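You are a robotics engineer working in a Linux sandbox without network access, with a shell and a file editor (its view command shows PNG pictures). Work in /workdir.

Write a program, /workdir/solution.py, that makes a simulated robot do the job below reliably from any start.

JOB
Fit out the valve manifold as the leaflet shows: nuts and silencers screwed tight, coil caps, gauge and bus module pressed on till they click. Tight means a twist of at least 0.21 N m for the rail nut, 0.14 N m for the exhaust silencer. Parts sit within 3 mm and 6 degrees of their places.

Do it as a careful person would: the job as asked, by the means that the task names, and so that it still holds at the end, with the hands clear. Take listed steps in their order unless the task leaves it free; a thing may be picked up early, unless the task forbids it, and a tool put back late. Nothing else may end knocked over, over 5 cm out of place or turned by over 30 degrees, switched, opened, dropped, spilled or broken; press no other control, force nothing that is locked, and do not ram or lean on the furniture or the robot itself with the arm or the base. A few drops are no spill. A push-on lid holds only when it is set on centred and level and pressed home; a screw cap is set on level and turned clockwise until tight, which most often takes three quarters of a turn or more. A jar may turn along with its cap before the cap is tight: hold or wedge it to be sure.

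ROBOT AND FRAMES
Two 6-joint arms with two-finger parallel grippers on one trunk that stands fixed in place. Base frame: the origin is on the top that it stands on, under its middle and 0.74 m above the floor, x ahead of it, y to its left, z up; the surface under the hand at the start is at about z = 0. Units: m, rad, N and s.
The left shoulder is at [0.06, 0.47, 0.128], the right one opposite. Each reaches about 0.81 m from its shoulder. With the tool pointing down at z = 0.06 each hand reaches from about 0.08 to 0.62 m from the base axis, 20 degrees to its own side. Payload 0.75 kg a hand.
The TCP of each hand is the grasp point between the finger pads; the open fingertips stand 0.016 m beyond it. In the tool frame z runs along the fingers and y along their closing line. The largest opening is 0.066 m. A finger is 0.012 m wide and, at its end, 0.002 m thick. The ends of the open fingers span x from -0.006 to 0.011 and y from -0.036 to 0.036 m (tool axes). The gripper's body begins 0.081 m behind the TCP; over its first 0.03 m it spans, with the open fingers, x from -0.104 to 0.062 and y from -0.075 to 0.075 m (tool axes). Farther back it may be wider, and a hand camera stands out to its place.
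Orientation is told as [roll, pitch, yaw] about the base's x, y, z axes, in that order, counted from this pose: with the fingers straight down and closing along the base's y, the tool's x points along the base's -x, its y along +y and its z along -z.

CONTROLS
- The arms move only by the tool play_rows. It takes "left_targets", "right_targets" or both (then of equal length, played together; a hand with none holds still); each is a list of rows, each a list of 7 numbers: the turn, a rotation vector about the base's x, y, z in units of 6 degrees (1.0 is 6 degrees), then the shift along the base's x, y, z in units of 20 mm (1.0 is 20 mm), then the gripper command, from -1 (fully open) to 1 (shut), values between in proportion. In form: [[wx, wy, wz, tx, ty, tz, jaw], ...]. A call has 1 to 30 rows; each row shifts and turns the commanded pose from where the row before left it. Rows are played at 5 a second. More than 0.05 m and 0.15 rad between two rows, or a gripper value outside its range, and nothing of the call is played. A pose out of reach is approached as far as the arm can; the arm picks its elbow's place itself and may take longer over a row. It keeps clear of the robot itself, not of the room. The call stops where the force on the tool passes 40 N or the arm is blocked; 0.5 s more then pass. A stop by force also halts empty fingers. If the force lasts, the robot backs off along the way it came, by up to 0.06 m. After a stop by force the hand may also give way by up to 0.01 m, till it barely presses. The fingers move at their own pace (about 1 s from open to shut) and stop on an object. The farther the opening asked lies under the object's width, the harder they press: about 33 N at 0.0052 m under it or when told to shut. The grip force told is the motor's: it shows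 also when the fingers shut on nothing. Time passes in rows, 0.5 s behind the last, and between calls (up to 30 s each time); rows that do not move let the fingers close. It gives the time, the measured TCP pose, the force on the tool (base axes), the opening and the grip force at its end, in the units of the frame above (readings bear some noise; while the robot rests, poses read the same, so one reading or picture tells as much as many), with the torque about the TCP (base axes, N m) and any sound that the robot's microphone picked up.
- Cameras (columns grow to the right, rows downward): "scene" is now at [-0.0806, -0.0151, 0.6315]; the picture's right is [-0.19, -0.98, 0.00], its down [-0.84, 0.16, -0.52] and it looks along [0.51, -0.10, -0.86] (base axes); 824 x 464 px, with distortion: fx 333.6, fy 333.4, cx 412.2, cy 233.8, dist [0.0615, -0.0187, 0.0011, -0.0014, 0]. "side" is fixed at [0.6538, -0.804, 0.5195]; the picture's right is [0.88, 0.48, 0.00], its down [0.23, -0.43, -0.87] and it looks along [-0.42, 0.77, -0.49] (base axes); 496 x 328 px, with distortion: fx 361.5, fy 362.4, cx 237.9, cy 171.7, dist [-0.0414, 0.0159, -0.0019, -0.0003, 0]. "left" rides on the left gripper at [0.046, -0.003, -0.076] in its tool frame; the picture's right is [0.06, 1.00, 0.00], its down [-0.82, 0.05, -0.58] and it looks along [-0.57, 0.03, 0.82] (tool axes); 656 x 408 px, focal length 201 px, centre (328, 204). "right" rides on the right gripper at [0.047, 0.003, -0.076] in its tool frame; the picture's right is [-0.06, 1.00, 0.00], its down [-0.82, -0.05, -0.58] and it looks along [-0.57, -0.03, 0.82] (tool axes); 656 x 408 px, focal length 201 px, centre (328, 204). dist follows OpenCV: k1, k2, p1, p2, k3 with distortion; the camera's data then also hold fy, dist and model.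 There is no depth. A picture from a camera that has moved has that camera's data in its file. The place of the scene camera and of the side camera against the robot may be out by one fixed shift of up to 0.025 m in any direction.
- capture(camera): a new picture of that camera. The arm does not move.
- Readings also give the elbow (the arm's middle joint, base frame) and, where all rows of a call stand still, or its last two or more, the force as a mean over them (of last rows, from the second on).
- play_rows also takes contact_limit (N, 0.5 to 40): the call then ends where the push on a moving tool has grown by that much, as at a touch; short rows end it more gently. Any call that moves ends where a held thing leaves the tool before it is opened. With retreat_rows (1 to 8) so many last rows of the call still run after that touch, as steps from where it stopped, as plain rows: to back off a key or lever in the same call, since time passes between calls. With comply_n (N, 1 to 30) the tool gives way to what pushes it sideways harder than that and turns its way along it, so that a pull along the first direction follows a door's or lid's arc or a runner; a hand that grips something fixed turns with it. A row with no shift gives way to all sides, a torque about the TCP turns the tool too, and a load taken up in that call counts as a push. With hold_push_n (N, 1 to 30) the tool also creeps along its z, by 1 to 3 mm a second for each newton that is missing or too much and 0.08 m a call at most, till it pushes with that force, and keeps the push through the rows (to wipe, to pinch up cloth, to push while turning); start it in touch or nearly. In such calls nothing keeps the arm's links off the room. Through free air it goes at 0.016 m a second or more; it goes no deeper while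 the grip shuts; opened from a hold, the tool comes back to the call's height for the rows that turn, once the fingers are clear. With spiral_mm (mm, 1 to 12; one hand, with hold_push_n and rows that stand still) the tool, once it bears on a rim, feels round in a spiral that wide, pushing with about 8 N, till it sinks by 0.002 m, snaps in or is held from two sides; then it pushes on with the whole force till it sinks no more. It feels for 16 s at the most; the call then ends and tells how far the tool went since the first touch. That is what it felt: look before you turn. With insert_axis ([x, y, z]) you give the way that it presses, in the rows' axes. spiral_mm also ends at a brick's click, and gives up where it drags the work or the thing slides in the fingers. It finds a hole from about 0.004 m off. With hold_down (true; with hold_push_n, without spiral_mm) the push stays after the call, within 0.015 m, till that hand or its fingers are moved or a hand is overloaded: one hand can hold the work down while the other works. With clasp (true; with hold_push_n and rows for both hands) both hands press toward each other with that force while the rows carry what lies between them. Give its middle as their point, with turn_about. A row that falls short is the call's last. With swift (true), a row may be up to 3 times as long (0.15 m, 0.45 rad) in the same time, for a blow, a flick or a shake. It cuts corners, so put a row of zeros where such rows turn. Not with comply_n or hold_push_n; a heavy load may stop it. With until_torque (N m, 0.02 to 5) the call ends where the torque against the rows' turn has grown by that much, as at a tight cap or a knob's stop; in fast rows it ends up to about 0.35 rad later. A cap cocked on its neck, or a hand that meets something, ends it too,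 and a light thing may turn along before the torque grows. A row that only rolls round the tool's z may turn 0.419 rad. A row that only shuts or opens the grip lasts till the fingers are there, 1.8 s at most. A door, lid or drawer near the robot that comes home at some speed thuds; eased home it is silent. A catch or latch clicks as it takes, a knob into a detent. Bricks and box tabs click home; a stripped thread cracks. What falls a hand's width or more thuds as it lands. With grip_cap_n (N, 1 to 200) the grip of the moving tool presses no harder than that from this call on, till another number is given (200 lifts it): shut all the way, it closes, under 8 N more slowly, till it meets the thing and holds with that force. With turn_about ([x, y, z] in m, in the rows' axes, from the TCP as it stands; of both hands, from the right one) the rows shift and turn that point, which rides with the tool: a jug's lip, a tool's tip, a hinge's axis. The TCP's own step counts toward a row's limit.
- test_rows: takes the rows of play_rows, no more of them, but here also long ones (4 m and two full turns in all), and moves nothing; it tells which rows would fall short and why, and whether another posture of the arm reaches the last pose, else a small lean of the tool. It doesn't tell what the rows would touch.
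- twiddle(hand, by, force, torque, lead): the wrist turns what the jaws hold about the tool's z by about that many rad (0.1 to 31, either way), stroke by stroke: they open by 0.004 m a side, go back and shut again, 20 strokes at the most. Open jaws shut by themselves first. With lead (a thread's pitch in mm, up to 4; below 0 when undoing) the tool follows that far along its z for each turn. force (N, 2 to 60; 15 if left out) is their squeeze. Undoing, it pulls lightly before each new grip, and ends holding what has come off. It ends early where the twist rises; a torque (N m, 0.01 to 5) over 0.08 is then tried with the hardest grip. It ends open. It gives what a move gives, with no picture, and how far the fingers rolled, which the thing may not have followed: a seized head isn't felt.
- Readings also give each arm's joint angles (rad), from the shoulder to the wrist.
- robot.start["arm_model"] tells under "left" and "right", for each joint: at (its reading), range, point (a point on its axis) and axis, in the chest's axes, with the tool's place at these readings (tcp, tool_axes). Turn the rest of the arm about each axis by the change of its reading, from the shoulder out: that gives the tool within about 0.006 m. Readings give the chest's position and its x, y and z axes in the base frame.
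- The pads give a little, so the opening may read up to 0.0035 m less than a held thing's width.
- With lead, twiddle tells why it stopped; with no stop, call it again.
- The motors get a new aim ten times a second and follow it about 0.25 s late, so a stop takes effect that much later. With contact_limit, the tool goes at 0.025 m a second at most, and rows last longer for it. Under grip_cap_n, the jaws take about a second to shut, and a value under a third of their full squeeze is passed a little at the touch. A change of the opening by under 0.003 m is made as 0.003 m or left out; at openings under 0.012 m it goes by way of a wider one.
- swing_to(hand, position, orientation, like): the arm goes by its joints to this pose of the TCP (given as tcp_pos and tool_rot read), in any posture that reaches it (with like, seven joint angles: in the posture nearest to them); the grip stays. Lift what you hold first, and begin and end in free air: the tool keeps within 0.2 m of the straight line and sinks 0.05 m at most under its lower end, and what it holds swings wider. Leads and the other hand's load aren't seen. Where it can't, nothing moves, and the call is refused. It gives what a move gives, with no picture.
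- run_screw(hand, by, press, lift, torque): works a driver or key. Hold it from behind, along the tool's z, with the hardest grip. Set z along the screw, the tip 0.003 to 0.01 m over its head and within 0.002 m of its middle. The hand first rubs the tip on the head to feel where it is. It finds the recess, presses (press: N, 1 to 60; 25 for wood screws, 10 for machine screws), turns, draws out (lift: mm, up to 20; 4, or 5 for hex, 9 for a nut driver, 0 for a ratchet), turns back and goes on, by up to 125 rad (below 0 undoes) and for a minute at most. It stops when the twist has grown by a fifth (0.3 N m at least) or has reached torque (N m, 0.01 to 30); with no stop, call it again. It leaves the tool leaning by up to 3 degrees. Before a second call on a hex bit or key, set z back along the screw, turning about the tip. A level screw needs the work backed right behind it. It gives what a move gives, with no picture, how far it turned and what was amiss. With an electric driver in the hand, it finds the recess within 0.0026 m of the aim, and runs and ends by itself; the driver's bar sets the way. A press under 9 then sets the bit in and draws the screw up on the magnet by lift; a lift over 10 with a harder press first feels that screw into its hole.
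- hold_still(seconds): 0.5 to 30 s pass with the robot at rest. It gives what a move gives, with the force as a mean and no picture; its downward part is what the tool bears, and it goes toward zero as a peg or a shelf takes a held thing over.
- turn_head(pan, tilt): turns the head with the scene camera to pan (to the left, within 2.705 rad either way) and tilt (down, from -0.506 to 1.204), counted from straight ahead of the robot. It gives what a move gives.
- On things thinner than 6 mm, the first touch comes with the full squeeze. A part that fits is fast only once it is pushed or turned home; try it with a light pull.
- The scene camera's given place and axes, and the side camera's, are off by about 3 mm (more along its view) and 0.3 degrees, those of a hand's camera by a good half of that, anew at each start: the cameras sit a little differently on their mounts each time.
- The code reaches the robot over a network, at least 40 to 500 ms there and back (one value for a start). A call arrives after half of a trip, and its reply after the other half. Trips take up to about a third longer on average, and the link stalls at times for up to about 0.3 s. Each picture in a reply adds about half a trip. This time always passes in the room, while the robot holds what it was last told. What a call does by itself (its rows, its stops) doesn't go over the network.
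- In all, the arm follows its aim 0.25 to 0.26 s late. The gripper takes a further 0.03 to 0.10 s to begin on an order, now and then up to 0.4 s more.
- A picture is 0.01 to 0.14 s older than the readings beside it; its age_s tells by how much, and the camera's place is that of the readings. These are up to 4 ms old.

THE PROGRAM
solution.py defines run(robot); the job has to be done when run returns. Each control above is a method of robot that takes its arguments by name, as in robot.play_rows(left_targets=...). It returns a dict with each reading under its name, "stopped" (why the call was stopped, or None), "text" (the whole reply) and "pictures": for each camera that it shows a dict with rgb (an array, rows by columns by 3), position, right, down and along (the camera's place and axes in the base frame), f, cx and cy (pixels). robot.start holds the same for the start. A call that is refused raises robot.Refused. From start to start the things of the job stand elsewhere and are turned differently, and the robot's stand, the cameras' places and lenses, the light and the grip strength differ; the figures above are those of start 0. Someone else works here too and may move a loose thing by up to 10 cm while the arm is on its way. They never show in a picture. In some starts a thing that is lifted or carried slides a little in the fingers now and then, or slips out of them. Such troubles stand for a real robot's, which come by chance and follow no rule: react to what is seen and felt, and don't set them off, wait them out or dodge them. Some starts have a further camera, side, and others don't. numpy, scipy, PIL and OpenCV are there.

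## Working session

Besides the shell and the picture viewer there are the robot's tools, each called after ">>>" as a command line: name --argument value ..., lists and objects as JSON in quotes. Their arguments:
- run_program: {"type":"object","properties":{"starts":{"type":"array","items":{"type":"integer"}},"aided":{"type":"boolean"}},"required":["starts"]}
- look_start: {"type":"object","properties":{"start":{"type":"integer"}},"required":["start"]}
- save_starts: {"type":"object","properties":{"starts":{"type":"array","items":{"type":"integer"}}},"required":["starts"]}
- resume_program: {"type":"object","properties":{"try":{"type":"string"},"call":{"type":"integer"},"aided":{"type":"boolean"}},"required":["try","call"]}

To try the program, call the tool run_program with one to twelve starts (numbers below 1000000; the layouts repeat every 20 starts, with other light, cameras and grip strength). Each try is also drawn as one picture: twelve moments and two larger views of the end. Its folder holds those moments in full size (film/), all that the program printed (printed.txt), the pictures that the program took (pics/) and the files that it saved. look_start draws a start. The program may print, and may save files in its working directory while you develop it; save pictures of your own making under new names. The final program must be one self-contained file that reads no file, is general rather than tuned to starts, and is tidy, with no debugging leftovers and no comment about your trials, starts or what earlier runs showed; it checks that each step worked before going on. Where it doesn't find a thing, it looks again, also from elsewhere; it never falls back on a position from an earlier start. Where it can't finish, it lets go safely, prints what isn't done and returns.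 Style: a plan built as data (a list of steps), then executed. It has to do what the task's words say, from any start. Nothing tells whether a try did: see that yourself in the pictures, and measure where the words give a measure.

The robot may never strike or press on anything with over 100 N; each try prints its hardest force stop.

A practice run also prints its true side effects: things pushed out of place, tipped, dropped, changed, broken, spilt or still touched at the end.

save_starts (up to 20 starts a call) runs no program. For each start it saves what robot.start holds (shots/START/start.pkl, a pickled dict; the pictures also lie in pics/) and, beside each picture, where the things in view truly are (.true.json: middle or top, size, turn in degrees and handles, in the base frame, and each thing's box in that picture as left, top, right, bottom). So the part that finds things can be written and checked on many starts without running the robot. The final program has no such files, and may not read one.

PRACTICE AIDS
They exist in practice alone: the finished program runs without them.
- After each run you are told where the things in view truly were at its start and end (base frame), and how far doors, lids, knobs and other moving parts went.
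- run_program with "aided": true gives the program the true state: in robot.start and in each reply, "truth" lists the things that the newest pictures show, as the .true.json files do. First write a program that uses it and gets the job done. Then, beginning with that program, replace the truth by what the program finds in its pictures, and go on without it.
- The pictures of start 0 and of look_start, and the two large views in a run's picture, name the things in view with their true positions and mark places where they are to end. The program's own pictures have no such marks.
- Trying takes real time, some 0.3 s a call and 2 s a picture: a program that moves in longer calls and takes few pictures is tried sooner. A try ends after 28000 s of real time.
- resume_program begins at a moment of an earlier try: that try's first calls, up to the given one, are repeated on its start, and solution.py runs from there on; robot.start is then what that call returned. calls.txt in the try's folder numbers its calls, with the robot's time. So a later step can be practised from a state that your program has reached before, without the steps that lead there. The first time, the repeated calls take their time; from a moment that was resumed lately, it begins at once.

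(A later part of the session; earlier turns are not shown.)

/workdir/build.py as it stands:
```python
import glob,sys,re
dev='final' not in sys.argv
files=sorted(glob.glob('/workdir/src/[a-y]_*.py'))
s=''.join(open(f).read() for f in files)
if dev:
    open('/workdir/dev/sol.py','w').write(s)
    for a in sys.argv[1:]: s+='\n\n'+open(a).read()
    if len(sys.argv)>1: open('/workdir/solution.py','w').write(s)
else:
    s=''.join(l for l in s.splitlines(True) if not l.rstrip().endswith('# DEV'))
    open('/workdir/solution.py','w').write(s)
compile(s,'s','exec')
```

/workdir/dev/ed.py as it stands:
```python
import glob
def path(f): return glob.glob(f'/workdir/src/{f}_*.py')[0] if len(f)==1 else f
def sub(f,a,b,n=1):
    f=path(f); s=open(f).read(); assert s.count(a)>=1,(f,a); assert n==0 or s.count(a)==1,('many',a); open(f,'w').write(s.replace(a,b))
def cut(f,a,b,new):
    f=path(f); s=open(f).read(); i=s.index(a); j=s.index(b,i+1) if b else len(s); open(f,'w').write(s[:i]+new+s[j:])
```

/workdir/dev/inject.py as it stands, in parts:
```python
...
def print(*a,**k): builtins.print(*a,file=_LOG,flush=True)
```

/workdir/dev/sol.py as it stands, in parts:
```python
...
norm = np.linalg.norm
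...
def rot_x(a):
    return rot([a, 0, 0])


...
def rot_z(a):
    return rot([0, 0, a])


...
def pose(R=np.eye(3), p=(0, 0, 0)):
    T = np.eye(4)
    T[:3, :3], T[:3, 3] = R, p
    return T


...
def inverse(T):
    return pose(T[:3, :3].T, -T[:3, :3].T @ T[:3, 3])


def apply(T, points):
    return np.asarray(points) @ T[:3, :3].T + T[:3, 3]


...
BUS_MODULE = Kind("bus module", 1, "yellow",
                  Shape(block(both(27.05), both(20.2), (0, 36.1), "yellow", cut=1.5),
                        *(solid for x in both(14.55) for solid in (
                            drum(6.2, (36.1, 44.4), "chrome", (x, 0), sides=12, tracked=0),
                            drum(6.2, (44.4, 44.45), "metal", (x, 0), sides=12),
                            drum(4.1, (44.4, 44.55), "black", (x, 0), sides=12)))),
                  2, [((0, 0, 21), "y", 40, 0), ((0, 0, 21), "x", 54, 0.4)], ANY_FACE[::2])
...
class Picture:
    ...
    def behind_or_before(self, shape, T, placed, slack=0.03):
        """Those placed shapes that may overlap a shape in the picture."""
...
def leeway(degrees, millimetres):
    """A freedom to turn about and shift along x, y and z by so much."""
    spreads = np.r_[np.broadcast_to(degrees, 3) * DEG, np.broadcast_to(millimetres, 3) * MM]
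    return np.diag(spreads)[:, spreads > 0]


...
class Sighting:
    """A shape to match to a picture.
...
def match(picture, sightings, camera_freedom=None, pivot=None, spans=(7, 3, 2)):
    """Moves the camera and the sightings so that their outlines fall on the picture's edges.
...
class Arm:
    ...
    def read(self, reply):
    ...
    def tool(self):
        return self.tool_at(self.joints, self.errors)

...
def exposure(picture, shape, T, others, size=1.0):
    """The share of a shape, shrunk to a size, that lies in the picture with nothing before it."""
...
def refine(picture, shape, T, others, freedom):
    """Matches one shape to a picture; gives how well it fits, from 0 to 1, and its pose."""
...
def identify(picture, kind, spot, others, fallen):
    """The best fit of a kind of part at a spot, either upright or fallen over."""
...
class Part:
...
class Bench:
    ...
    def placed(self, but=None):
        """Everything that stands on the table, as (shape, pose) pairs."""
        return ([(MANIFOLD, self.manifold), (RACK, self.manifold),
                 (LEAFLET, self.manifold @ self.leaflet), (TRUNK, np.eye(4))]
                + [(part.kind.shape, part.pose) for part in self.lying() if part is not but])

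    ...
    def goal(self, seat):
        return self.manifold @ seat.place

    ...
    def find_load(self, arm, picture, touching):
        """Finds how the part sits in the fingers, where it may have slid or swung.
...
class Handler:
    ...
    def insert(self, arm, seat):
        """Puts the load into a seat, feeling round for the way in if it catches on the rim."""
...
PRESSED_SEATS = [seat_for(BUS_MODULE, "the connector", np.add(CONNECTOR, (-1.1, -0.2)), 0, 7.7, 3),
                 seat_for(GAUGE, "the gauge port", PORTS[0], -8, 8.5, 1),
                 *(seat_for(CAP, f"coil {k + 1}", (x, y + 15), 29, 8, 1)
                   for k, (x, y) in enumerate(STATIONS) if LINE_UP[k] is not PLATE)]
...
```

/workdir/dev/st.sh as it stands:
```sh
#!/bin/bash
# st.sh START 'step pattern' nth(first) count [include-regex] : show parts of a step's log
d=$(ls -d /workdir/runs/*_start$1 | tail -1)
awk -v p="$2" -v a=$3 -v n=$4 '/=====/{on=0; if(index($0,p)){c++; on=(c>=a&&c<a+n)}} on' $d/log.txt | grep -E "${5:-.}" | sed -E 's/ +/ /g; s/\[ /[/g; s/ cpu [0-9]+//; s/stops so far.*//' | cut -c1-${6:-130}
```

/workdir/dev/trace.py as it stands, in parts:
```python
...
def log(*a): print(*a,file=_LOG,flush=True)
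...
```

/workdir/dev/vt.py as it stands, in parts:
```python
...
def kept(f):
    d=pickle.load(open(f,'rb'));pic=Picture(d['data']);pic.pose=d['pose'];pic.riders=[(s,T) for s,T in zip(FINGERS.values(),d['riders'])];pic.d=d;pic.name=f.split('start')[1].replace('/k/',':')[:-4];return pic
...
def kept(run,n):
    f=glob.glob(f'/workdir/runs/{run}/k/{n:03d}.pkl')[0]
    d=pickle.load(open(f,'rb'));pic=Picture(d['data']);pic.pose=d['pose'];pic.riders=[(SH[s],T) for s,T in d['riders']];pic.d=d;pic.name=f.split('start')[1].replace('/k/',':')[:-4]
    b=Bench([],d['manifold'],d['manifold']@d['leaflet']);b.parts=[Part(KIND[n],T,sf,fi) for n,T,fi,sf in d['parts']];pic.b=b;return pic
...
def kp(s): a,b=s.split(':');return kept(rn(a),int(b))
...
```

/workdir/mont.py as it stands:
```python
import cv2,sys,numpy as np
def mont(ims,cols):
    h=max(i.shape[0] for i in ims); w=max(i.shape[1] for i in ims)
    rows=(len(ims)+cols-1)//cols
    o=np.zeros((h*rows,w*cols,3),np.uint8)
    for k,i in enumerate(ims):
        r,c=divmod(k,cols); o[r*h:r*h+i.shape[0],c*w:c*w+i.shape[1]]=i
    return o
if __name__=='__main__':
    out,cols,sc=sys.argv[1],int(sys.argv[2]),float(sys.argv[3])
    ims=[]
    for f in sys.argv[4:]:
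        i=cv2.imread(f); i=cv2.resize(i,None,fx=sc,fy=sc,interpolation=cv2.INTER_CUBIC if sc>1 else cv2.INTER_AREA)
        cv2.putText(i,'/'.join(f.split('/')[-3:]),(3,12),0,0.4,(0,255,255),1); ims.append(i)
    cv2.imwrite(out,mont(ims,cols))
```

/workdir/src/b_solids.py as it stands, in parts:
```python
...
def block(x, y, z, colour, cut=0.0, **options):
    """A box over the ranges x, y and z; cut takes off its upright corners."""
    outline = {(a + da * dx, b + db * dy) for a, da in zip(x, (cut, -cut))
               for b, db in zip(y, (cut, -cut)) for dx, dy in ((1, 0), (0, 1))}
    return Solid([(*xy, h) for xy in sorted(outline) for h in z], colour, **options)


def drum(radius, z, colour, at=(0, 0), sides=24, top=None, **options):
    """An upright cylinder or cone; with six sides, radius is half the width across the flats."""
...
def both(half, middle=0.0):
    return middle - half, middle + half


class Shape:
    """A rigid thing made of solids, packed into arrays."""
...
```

View /workdir/v/a.png

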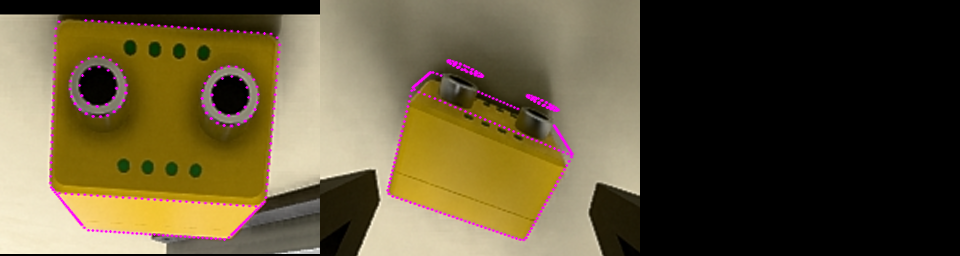

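```bash
cd /workdir/dev && grep -A8 "^def block" ../src/b_solids.py; cat > t70.py <<'E'
from vt import *
K=BUS_MODULE;V=[]
for a,up in [('167:137',1),('167:138',1),('167:150',1),('167:151',1),('167:152',1),('172:125',1),('172:123',1),('167:142',0),('167:144',0),('167:145',0),('167:146',0)]:
    pic=kp(a);part=[p for p in pic.b.parts if p.kind is K];others=pic.b.placed(but=part[0] if part else None)
    if up:
        xy={'167:137':(.337,.33),'167:138':(.337,.33),'172:125':(.38,.419),'172:123':(.387,.417)}.get(a,(.383,.263))
        s,T=identify(pic,K,pose(np.eye(3),[*xy,0]),others,False)
    else:
        R=rot_z(np.arctan2(.67,.75)+np.pi/2)@rot_x(np.pi/2);T=pose(R,np.array([.383,.263,.0202])-R@[0,0,.014])
    V.append((a,pic,T,pic.behind_or_before(K.shape,T,others)))
def model(hx,hy,h,s,sx,r):
    return Shape(block(both(hx), both(hy), (0, h), "yellow", cut=1.5),*(solid for x in both(sx) for solid in (
        drum(r, (h, s), "chrome", (x, 0), sides=12, tracked=0),drum(r, (s, s+.05), "metal", (x, 0), sides=12),drum(r*4.1/6.2, (s, s+.15), "black", (x, 0), sides=12))))
def ev(p):
    sh=model(*p);o=[]
    for a,pic,T,oth in V:
        sg=Sighting(sh,T,leeway((.5,.5,5),(4,4,.6)));match(pic,[sg],spans=(7,4,2));o.append(sg.support)
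    return np.array(o)
p=np.array([27.05,20.2,36.1,44.4,14.55,6.2]);b=ev(p);print(p,b)
D=np.r_[np.diag([.3,.3,1,1,.3,.2]),[[0,0,1,1,0,0],[-.25,-.2,1,1,-.13,-.05]]]
for it in range(4):
    for d in D:
        for sgn in (-1,1):
            q=p+sgn*d*(2 if it==0 else 1);e=ev(q)
            if e.sum()>b.sum()+.01: p,b=q,e;break
    print(p,b)
E
OMP_NUM_THREADS=1 python t70.py
```

```text
def block(x, y, z, colour, cut=0.0, **options):
    """A box over the ranges x, y and z; cut takes off its upright corners."""
    outline = {(a + da * dx, b + db * dy) for a, da in zip(x, (cut, -cut))
               for b, db in zip(y, (cut, -cut)) for dx, dy in ((1, 0), (0, 1))}
    return Solid([(*xy, h) for xy in sorted(outline) for h in z], colour, **options)


def drum(radius, z, colour, at=(0, 0), sides=24, top=None, **options):
    """An upright cylinder or cone; with six sides, radius is half the width across the flats."""
[27.05 20.2  36.1  44.4  14.55  6.2 ] [1.   0.95 1.   0.95 0.99 0.99 1.   0.63 0.94 0.74 0.64]
[27.65 20.2  34.1  42.4  14.55  6.2 ] [0.98 0.96 1.   0.96 0.98 0.99 1.   0.91 0.94 0.95 0.95]
[27.65 20.2  33.1  41.4  14.85  6.2 ] [0.97 0.96 1.   0.96 0.97 0.99 1.   0.96 0.94 0.95 0.96]
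[27.35 20.5  33.1  41.4  14.55  6.2 ] [1.   0.96 1.   0.95 0.99 0.99 1.   0.96 0.94 0.96 0.99]
[27.35 20.5  33.1  41.4  14.55  6.2 ] [1.   0.96 1.   0.95 0.99 0.99 1.   0.96 0.94 0.96 0.99]
```

```bash
cd /workdir && dev/st.sh 174 'press on bus' 1 1 'pick miss|load sup|down|lowered|snap|op 4[01].[0-9]/' 110 | sed -E 's/ F \[.*op/ op/' | awk 'NR<=2||/load|down|lowered|snap/{if(/down/)print prev; print} {prev=$0}'; python - <<'E'
import sys; sys.path.insert(0,'/workdir/dev')
from ed import *
sub('c','both(27.05), both(20.2), (0, 36.1)','both(27.35), both(20.5), (0, 33.1)')
sub('c','(36.1, 44.4)','(33.1, 41.4)');sub('c','(44.4, 44.45)','(41.4, 41.45)');sub('c','(44.4, 44.55)','(41.4, 41.55)')
E
python build.py; cd dev; cat > t71.py <<'E'
from vt import *
sol.log=lambda *a:0
for d in sorted(glob.glob('/workdir/runs/029_*')):
    L=open(d+'/log.txt').read().split('===== press on bus')[-1]
    import re
    pics=[int(x) for x in re.findall(r'pic (\d+)',L.split('lowered bus')[0])]
    out=[]
    hold=None
    for n in pics[-4:]:
        pic=kept(d+'/k/%03d.pkl'%n);D=pic.d
        class A: pass
        a=A();a.load=Part(BUS_MODULE,None);a.tool=D['tool'];a.hold=D['hold'] if hold is None else hold
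        for _ in range(2): pic.b.find_load(a,pic,n==pics[-1])
        hold=a.hold
    G=pic.b.goal(PRESSED_SEATS[0])
    out=['old %.1f new'%((D['tool']@D['hold'])[2,3]*1e3-G[2,3]*1e3),(apply(inverse(G),(a.tool@hold)[:3,3])*1e3).round(1)]
    F=[]
    for n in range(pics[-1]+8,pics[-1]+40,3):
        try: pic=kept(d+'/k/%03d.pkl'%n)
        except Exception: break
        p=[p for p in pic.b.parts if p.kind is BUS_MODULE][0];o=pic.b.placed(but=p)
        if norm(p.middle-pic.pose[:3,3])<0.2 and exposure(pic,BUS_MODULE.shape,p.pose,o)>0.7:
            s,T=refine(pic,BUS_MODULE.shape,p.pose,pic.behind_or_before(BUS_MODULE.shape,p.pose,o),leeway(0.5,(.5,.5,3)))
            F.append([s,*apply(inverse(G),T[:3,3])*1e3])
    print(d[-3:],*out,'fitted',np.median(F,0).round(1) if F else '',len(F))
E
OMP_NUM_THREADS=1 python t71.py
```

```text
 pick miss [-0.5 0.2 -0.4] cost 0.3
1048.6 l n1 [380.2 492.2 29.5] op 41.3/24
 load sup 1.00>1.00 ext 246 change [0.4 -0.4 -0. ] [-0.7 -0.3 1.1]
 load sup 1.00>1.00 ext 246 change [0.1 0. -0.1] [-0. -0.1 0.1]
 load sup 1.00>1.00 ext 246 change [-0. -0. 0.] [-0. 0. 0.]
1062.7 l n2 [379.4 104.2 63.8] op 41.3/23
 down r[0.1 -0.1 0.2] t[0.1 -0.1 7.1] to 6.7
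1063.7 l n2 [379.3 103.9 61.1] op 41.3/24
 down r[0.2 -0.3 -0.1] t[0.5 -0.2 4.4] to 3.9
1064.6 l n2 [379.3 103.9 61.1] op 41.3/24
 down r[0.2 -0.3 -0.1] t[0.5 -0.2 4.4] to 1.0
 load sup 0.99>0.99 ext 250 change [0. 0. 0.] [0. 0. -0.]
 lowered bus module True r[0.2 -0.3 -0.1] t[0.5 -0.2 4.5] None
1067.8 l n2 [379.5 104.3 56.1] op 41.3/24 heard: snap
161 old 3.5 new [ 0.3 -0.1  6. ] fitted  0
167 old 4.8 new [ 0.3 -0.1  7.2] fitted  0
168 old 5.0 new [ 1.7 -0.5  7.2] fitted  0
169 old 3.2 new [ 0.7 -0.2  5.5] fitted [ 0.4  0.7 -0.3  0.6] 2
170 old 4.6 new [0.2 0.1 7. ] fitted [ 0.8  1.7 -0.6  0.2] 1
171 old 4.8 new [ 1.5 -0.   7. ] fitted [ 0.9  1.8 -0.   1.4] 2
172 old 4.9 new [0.5 0.1 7.2] fitted [ 0.7  1.4 -0.8  0.8] 1
173 old 3.5 new [0.2 0.1 5.8] fitted [ 0.8  1.8 -0.5  0.7] 1
174 old 4.5 new [ 0.5 -0.1  6.8] fitted  0
176 old 3.4 new [0.3 0.1 5.8] fitted  0
177 old 5.0 new [ 1.1 -0.2  7.2] fitted [0.8 2.2 0.3 1.3] 1
178 old 3.7 new [ 0.5 -0.2  6.1] fitted  0
```

```bash
cd /workdir && cat src/k_plan.py && diff -r bak/src029 src
```

```text
# ------------------------------------------------------------------------------------ the plan

def seat_for(kind, name, at, level, entry, rest=0):
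    place = shift(*np.r_[at, DECK + level] * MM)
    return Seat(name, kind, place, entry * MM, rest * MM, dial=kind is GAUGE)


LINE_UP = (BLUE_VALVE, GREEN_VALVE, BLUE_VALVE, PLATE, GREEN_VALVE, BLUE_VALVE)
STATION_SEATS = [seat_for(kind, f"station {k + 1}", STATIONS[k], 0, 7)
                 for k, kind in enumerate(LINE_UP)]
RAIL_SEAT = seat_for(RAIL, "the studs", np.mean(STUDS, axis=0), 34, 24)
NUT_SEATS = [seat_for(NUT, f"stud {k + 1}", at, 46, 12, 8.3) for k, at in enumerate(STUDS)]
SILENCER_SEATS = [seat_for(SILENCER, f"exhaust {k + 1}", at, -9, 9, 3.7)
                  for k, at in enumerate(PORTS[1:])]
PRESSED_SEATS = [seat_for(BUS_MODULE, "the connector", np.add(CONNECTOR, (-1.1, -0.2)), 0, 7.7, 3),
                 seat_for(GAUGE, "the gauge port", PORTS[0], -8, 8.5, 1),
                 *(seat_for(CAP, f"coil {k + 1}", (x, y + 15), 29, 8, 1)
                   for k, (x, y) in enumerate(STATIONS) if LINE_UP[k] is not PLATE)]

# Each step is an action followed by the seats that it concerns.
PLAN = [
    (Fitter.get_bearings,),
    *((Fitter.set_on, seat) for seat in STATION_SEATS),
    (Fitter.inspect, *STATION_SEATS),
    (Fitter.set_on, RAIL_SEAT),
    (Fitter.set_on, NUT_SEATS[0]),
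    (Fitter.run_down, NUT_SEATS[0]),
    (Fitter.set_on, NUT_SEATS[1]),
    (Fitter.tighten, NUT_SEATS[1]),
    (Fitter.tighten, NUT_SEATS[0]),
    *((action, seat) for seat in SILENCER_SEATS for action in (Fitter.set_on, Fitter.tighten)),
    *((Fitter.press_on, seat) for seat in PRESSED_SEATS),
]
TRIES = 10


def describe(step):
    action, *seats = step
    return " ".join([action.__name__.replace("_", " "),
                     ", ".join(f"{seat.kind.name} ({seat.name})" for seat in seats)]).strip()


def attempt(fitter, action, *seats):
    """Frees the hands if need be and carries out an action; tells whether it worked."""
    log('=====', describe((action, *seats)))  # DEV
    try:
        fitter.recover()
        action(fitter, *seats)
        return True
    except (Trouble, fitter.robot.Refused) as trouble:
        print(f"{describe((action, *seats[:1]))}: {trouble}")
        log('TROUBLE', trouble)  # DEV
        return False


def run(robot):
    robot = Spy(robot)  # DEV
    fitter, done, tries = Fitter(robot), [], Counter()
    while len(done) < len(PLAN):
        step = next(step for step in PLAN if step not in done)
        tries[step] += 1
        if tries[step] > TRIES:
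            break
        if attempt(fitter, *step):
            done.append(step)
        done = [step for step in done if all(seat in fitter.fitted for seat in step[1:])]
    any(attempt(fitter, Fitter.stand_clear) for _ in range(3))
    undone = [describe(step) for step in PLAN if step not in done]
    undone = undone[:2]  # DEV
    print("Not done: " + "; ".join(undone) if undone else "The manifold is fitted out.")
diff -r bak/src029/b_solids.py src/b_solids.py
21a22
> PALETTE["chrome"] = PALETTE["yellow"][:2] + PALETTE["metal"][2:]
diff -r bak/src029/c_shapes.py src/c_shapes.py
183c183
<                   Shape(block(both(27.05), both(20.2), (0, 36.1), "yellow", cut=1.5),
---
>                   Shape(block(both(27.35), both(20.5), (0, 33.1), "yellow", cut=1.5),
185,187c185,187
<                             drum(6.2, (36.1, 44.4), "yellow", (x, 0), sides=12, tracked=0),
<                             drum(6.2, (44.4, 44.45), "metal", (x, 0), sides=12),
<                             drum(4.1, (44.4, 44.55), "black", (x, 0), sides=12)))),
---
>                             drum(6.2, (33.1, 41.4), "chrome", (x, 0), sides=12, tracked=0),
>                             drum(6.2, (41.4, 41.45), "metal", (x, 0), sides=12),
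>                             drum(4.1, (41.4, 41.55), "black", (x, 0), sides=12)))),
diff -r bak/src029/e_arm.py src/e_arm.py
56c56,59
<     return TRUNK.distance(apply(tool, HAND_POINTS)).min() < 0.055
---
>     """Whether the gripper comes close to the trunk or to the upright through a shoulder."""
>     points = apply(tool, HAND_POINTS)
>     return (TRUNK.distance(points).min() < 0.03
>             or any(norm((points - at)[:, :2], axis=1).min() < 0.135 for at in SHOULDERS.values()))
diff -r bak/src029/f_search.py src/f_search.py
13c13
<         return "metal", "steel", "white", "slate", "black"
---
>         return "metal", "steel", "white", "slate", "black", "chrome"
15c15
<         return "brass", "yellow"
---
>         return "brass", "yellow", "chrome"
81c81,84
<     """The greatest share of one of a shape's colours that isn't there in the picture."""
---
>     """The greatest share of one of a shape's colours that isn't there in the picture.
> 
>     Only the sockets tell the bus module's top from its other faces, so there a spot counts more.
>     """
87a91,93
>     if shape is BUS_MODULE.shape:
>         yellow = sample(picture.shares[[COLOUR["yellow"], COLOUR["brass"]]].sum(0, "f4"), uv)
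>         wrong = np.maximum(wrong, 3 * (due == COLOUR["yellow"]) * (yellow < 0.1))
189a196
>     rests = kind.rests[1:] if fallen else kind.rests[:1]
194c201,202
<         span = 360 if fallen else 360 // kind.folds
---
>         span = 180 if fallen else 360 // kind.folds
>         rests += [pose(rot_z(np.pi)) @ rest for rest in rests if fallen]
198c206
<             for rest in (kind.rests[1:] if fallen else kind.rests[:1])]
---
>             for rest in rests]
diff -r bak/src029/h_grasp.py src/h_grasp.py
173c173,176
<         """The grasp with which to begin taking the part to a seat, or None."""
---
>         """The grasp with which to begin taking the part to a seat, or None.
> 
>         If a dial can't easily be turned right on the way, it is turned once it stands in its seat.
>         """
175c178,179
<         if direct and direct.cost < self.EASY:
---
>         easy = self.EASY / 2 if seat.dial else self.EASY
>         if direct and (direct.cost < easy or self.bench.sits(seat, self.part.pose)):
176a181,182
>         if seat.dial:
>             return self.first_move(replace(seat, name=f"{seat.name} at all", dial=False))
diff -r bak/src029/i_handling.py src/i_handling.py
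204c204,205
<         arm.settle(grasp.pick, 0.9 * MM)
---
>         if not arm.settle(grasp.pick, 0.9 * MM):
>             arm.settle(grasp.pick, 1.6 * MM, tries=2)
209c210
<             if abs(arm.opening + 1.5 * MM - grasp.width) < 4 * MM:
---
>             if abs(arm.opening + 1.5 * MM - grasp.width) < 5 * MM:
diff -r bak/src029/j_fitting.py src/j_fitting.py
62a63
>             clicks = self.clicks
63a65
>             arrived |= seat.dial and self.clicks > clicks
```

```bash
cd /workdir && cat src/j_fitting.py && grep -n "BUS_MODULE" src/*.py && sed -n 175,200p src/c_shapes.py
```

```text
# ------------------------------------------------------------------------------------- fitting

@dataclass
class Thread:
    """A thread's pitch, the twist that makes it tight, and how high its part may then stand."""
    pitch: float
    tight: float
    proud: float


class Fitter(Handler):
    """Carries out the steps of the plan; each raises Trouble unless it is seen or felt to work."""

    PUSHES = (6, 12, 17, 22, 26, 30)
    STROKE = 4.7
    WRIST_FRICTION = 0.08
    THREADS = {NUT: Thread(1.25 * MM, 0.21, 3 * MM), SILENCER: Thread(1.0 * MM, 0.14, 1.5 * MM)}

    def __init__(self, robot):
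        super().__init__(robot)
        self.fitted, self.clicks_before, self.tried = {}, {}, set()

    @property
    def clicks(self):
        return sum(arm.clicks for arm in self.arms)

    def confirm(self, seat, part):
        """Notes that a part sits in a seat, if it does."""
        part.fitted = part in self.bench.parts and self.bench.sits(seat, part.pose)
        self.fitted[seat] = part
        log('  confirm', seat.name, part.fitted, off(part.pose, self.bench.goal(seat)))  # DEV
        if not part.fitted:
            del self.fitted[seat]
            raise Trouble(f"the {seat.kind.name} does not sit right on {seat.name}")

    def look_into(self, seat):
        """Looks whether an earlier try has left a part in a seat after all."""
        bench, known = self.bench, self.bench.parts
        part = Part(seat.kind, raised(bench.goal(seat), seat.rest), bench.CLOSE)
        picture = self.view(part.middle)
        bench.parts = [other for other in known if other.kind is not seat.kind
                       or norm(other.middle - part.middle) > 0.02] + [part]
        if picture and bench.locate(picture, part, leeway(1, 1)) and bench.sits(seat, part.pose):
            self.confirm(seat, part)
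        else:
            bench.parts = known
        self.tried.remove(seat)

    def set_on(self, seat):
        """Fetches a part and puts it in its seat, with a push if it is one that clicks."""
        if seat in self.tried:
            self.look_into(seat)
        for _ in range(6):
            if seat in self.fitted:
                return
            part, grasp = self.choose(seat)
            grasp = self.pick(part, grasp)
            arm, arrived = grasp.arm, grasp.seat.name == seat.name
            if arrived:
                self.tried.add(seat)
            clicks = self.clicks
            self.insert(arm, grasp.seat)
            arrived |= seat.dial and self.clicks > clicks
            if arrived and seat in self.clicks_before and self.push(arm, seat):
                part.pose = self.bench.goal(grasp.seat)
                self.withdraw(arm, grasp.drop_opening)
            else:
                self.let_go(arm, grasp.drop_opening)
            if arrived:
                self.confirm(seat, part)
        raise Trouble(f"the {seat.kind.name} can't be turned the right way")

    def clicked(self, seat):
        return self.clicks > self.clicks_before[seat]

    def push(self, arm, seat):
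        """Pushes down, harder and harder; tells whether the part in a seat clicks."""
        T = raised(arm.tool, -1.5 * MM)
        for force in self.PUSHES:
            if self.clicked(seat) or not arm.follow([T], free=False, push=force):
                break
            log('   pushed', force)  # DEV
        return self.clicked(seat)

    def upright_over(self, seat, height):
        """The arm that best reaches a seat from straight above, and its tool's pose there."""
        T = raised(self.bench.goal(seat), height) @ pose(rot_z(90 * DEG) @ DOWNWARD)
        return min(self.arms, key=lambda arm: norm(T[:3, 3] - arm.shoulder)), T

    def press_on(self, seat):
        """Puts a part on and presses it till it clicks, if need be with the shut fingertips."""
        self.clicks_before.setdefault(seat, self.clicks)
        if seat not in self.fitted:
            self.set_on(seat)
        if self.clicked(seat):
            return
        top = 1 - cast([(seat.kind.shape, np.eye(4))], UP, -UP[None])[0][0] + FINGERTIP
        arm, T = self.upright_over(seat, top)
        T = arm.eased(T, FINGERTIP)
        self.travel(arm, arm.eased(raised(T, 0.03)))
        arm.set_jaw(0)
        self.bench.look(arm)
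        for height in (12, 7, 4):
            arm.move(raised(T, height * MM))
        arm.move(raised(T, -MM), free=False)
        self.push(arm, seat)
        self.withdraw(arm, 0)
        if not self.clicked(seat):
            self.inspect(seat)
            raise Trouble(f"the {seat.kind.name} does not click")

    def height_on(self, seat, arm):
        """Looks how far a screwed part still is from the end of its thread."""
        part = self.fitted[seat]
        if not self.bench.locate(self.bench.look(arm), part, leeway(0, (0.2, 0.2, 2))):
            self.withdraw(arm, arm.jaw)
            self.inspect(seat)
            raise Trouble(f"the {seat.kind.name} can't be made out")
        return part.pose[2, 3] - self.bench.goal(seat)[2, 3]

    def strokes(self, seat):
        """Grips a screwed part for one stroke after another; yields arm, opening and height."""
        (*_, level), _, width, _ = seat.kind.grips[0]
        part, opening = self.fitted[seat], (width + 10) * MM
        height = part.pose[2, 3] - self.bench.goal(seat)[2, 3]
        part.pose = raised(self.bench.goal(seat), height)
        arm, _ = self.upright_over(seat, 0)

        def gripping():
            T = self.upright_over(seat, height + (level + 8) * MM)[1]
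            return T @ pose(rot_z(-self.STROKE / 2 - arm.joints_for(T)[5]))

        self.travel(arm, arm.eased(raised(gripping(), 0.035)))
        arm.set_jaw(opening)
        height = self.height_on(seat, arm)
        arm.settle(raised(gripping(), 0.026), 1.5 * MM)
        arm.move(raised(gripping(), 2 * MM), 0.01)
        for _ in range(16):
            height = self.height_on(seat, arm)
            arm.settle(gripping(), 0.6 * MM)
            log('  grip', 'height %.2f' % (height / MM), off(arm.tool, gripping()))  # DEV
            arm.set_jaw(0)
            starting = height > seat.rest - MM
            arm.follow([raised(arm.tool, -0.5 * MM)], free=False, push=3 if starting else 0)
            yield arm, opening, height
            arm.relax()
            arm.set_jaw(opening)
            arm.roll(-self.STROKE / 2 - arm.joints[5])
        self.withdraw(arm, opening)
        raise Trouble(f"the {seat.kind.name} does not get tight")

    def run_down(self, seat):
        """Screws a nut down to just short of the rail, which it would lever up if it bore alone.

        The turns made tell the way left more finely than the picture, which only bounds it.
        """
        part, lead = self.fitted[seat], self.THREADS[seat.kind].pitch / (2 * np.pi)
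        for arm, opening, height in self.strokes(seat):
            reckoned = seat.rest - 1.3 * MM - lead * part.turned
            turn = min(np.clip(reckoned, height - 2.3 * MM, height - MM) / lead, self.STROKE)
            part.turned += turn
            bears = turn < 0.5 or not arm.roll(turn, until_torque=0.15) and height < 2 * MM
            if bears or turn < self.STROKE:
                self.withdraw(arm, opening)
                return

    def tighten(self, seat):
        """Screws a part down till it has twice withstood the twist that makes it tight."""
        thread, stiff = self.THREADS[seat.kind], 0
        for arm, opening, height in self.strokes(seat):
            if not stiff:
                turn, step = (self.STROKE, 0.4) if height > 1.4 * thread.pitch else (3.5, 0.12)
                if arm.roll(turn, step, until_torque=0.15):
                    continue
            stiff = stiff + 1 if self.withstands(arm, thread.tight) else 0
            if stiff >= 2 and height < thread.proud:
                self.withdraw(arm, opening)
                return

    def withstands(self, arm, torque):
        """Turns on little by little; tells whether the twist gets over a torque and stays there."""
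        twists = [0, 0]
        for _ in range(8):
            arm.roll(0.07)
            twists.append(arm.twist - self.WRIST_FRICTION)
            if np.mean(twists[-3:]) > torque:
                return True
        return False

    def inspect(self, *seats):
        """Looks whether the parts still sit in their seats."""
        bench, picture = self.bench, None
        for seat in sorted(seats, key=lambda seat: seat.place[0, 3]):
            part = self.fitted[seat]
            if (picture is None or norm(part.middle - picture.pose[:3, 3]) > 0.2
                    or exposure(picture, seat.kind.shape, part.pose, bench.placed(but=part)) < 0.7):
                picture = self.view(part.middle)
            if picture and not bench.locate(picture, part, leeway(1.5, 2)):
                bench.check(picture, part)
            self.confirm(seat, part)
src/c_shapes.py:182:BUS_MODULE = Kind("bus module", 1, "yellow",
src/c_shapes.py:199:KINDS = [BUS_MODULE, BLUE_VALVE, GREEN_VALVE, PLATE, NUT, SILENCER, CAP, RAIL, GAUGE]
src/f_search.py:91:    if shape is BUS_MODULE.shape:
src/k_plan.py:17:PRESSED_SEATS = [seat_for(BUS_MODULE, "the connector", np.add(CONNECTOR, (-1.1, -0.2)), 0, 7.7, 3),
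           ROUND, [((0, 0, 11.5), "any", 28, 0)], ((0, 90), (0, 180)))
SILENCER = Kind("exhaust silencer", 2, "brass",
                Shape(drum(4.5, (0, 9), "brass", sides=12, tracked=0),
                      drum(11.7, (9, 21), "brass", sides=12, tracked=0.3),
                      drum(10.6, (21, 45), "brass", top=9.57),
                      drum(9.55, (45, 47), "brass", top=8)),
                ROUND, [((0, 0, 31), "any", 20.5, 0)], ((0, 92), (0, 180)), 9 * MM)
BUS_MODULE = Kind("bus module", 1, "yellow",
                  Shape(block(both(27.35), both(20.5), (0, 33.1), "yellow", cut=1.5),
                        *(solid for x in both(14.55) for solid in (
                            drum(6.2, (33.1, 41.4), "chrome", (x, 0), sides=12, tracked=0),
                            drum(6.2, (41.4, 41.45), "metal", (x, 0), sides=12),
                            drum(4.1, (41.4, 41.55), "black", (x, 0), sides=12)))),
                  2, [((0, 0, 21), "y", 40, 0), ((0, 0, 21), "x", 54, 0.4)], ANY_FACE[::2])
GAUGE = Kind("gauge", 1, "black",
             Shape(drum(4.5, (0, 10), "brass", sides=12, tracked=0),
                   drum(9.5, (10, 19.8), "brass", sides=12, tracked=0),
                   drum(20.5, (19.8, 37), "black"), drum(18.55, (37, 37.5), "white")),
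             ROUND, [((0, 0, 28), "any", 41, 0)], ((0, 51), (0, 90), (0, 180)), 10 * MM)
NEEDLE = 225 * DEG
CAP = Kind("coil cap", 5, "black",
           Shape(block(both(9), both(9), (0, 24.6), "black"),
                 drum(2.9, (24.6, 25.1), "yellow", sides=12)),
           4, [((0, 0, 15), "y", 18, 0), ((3, 0, 15), "y", 18, 2)], ((0, 90), (0, 180)))
KINDS = [BUS_MODULE, BLUE_VALVE, GREEN_VALVE, PLATE, NUT, SILENCER, CAP, RAIL, GAUGE]
```

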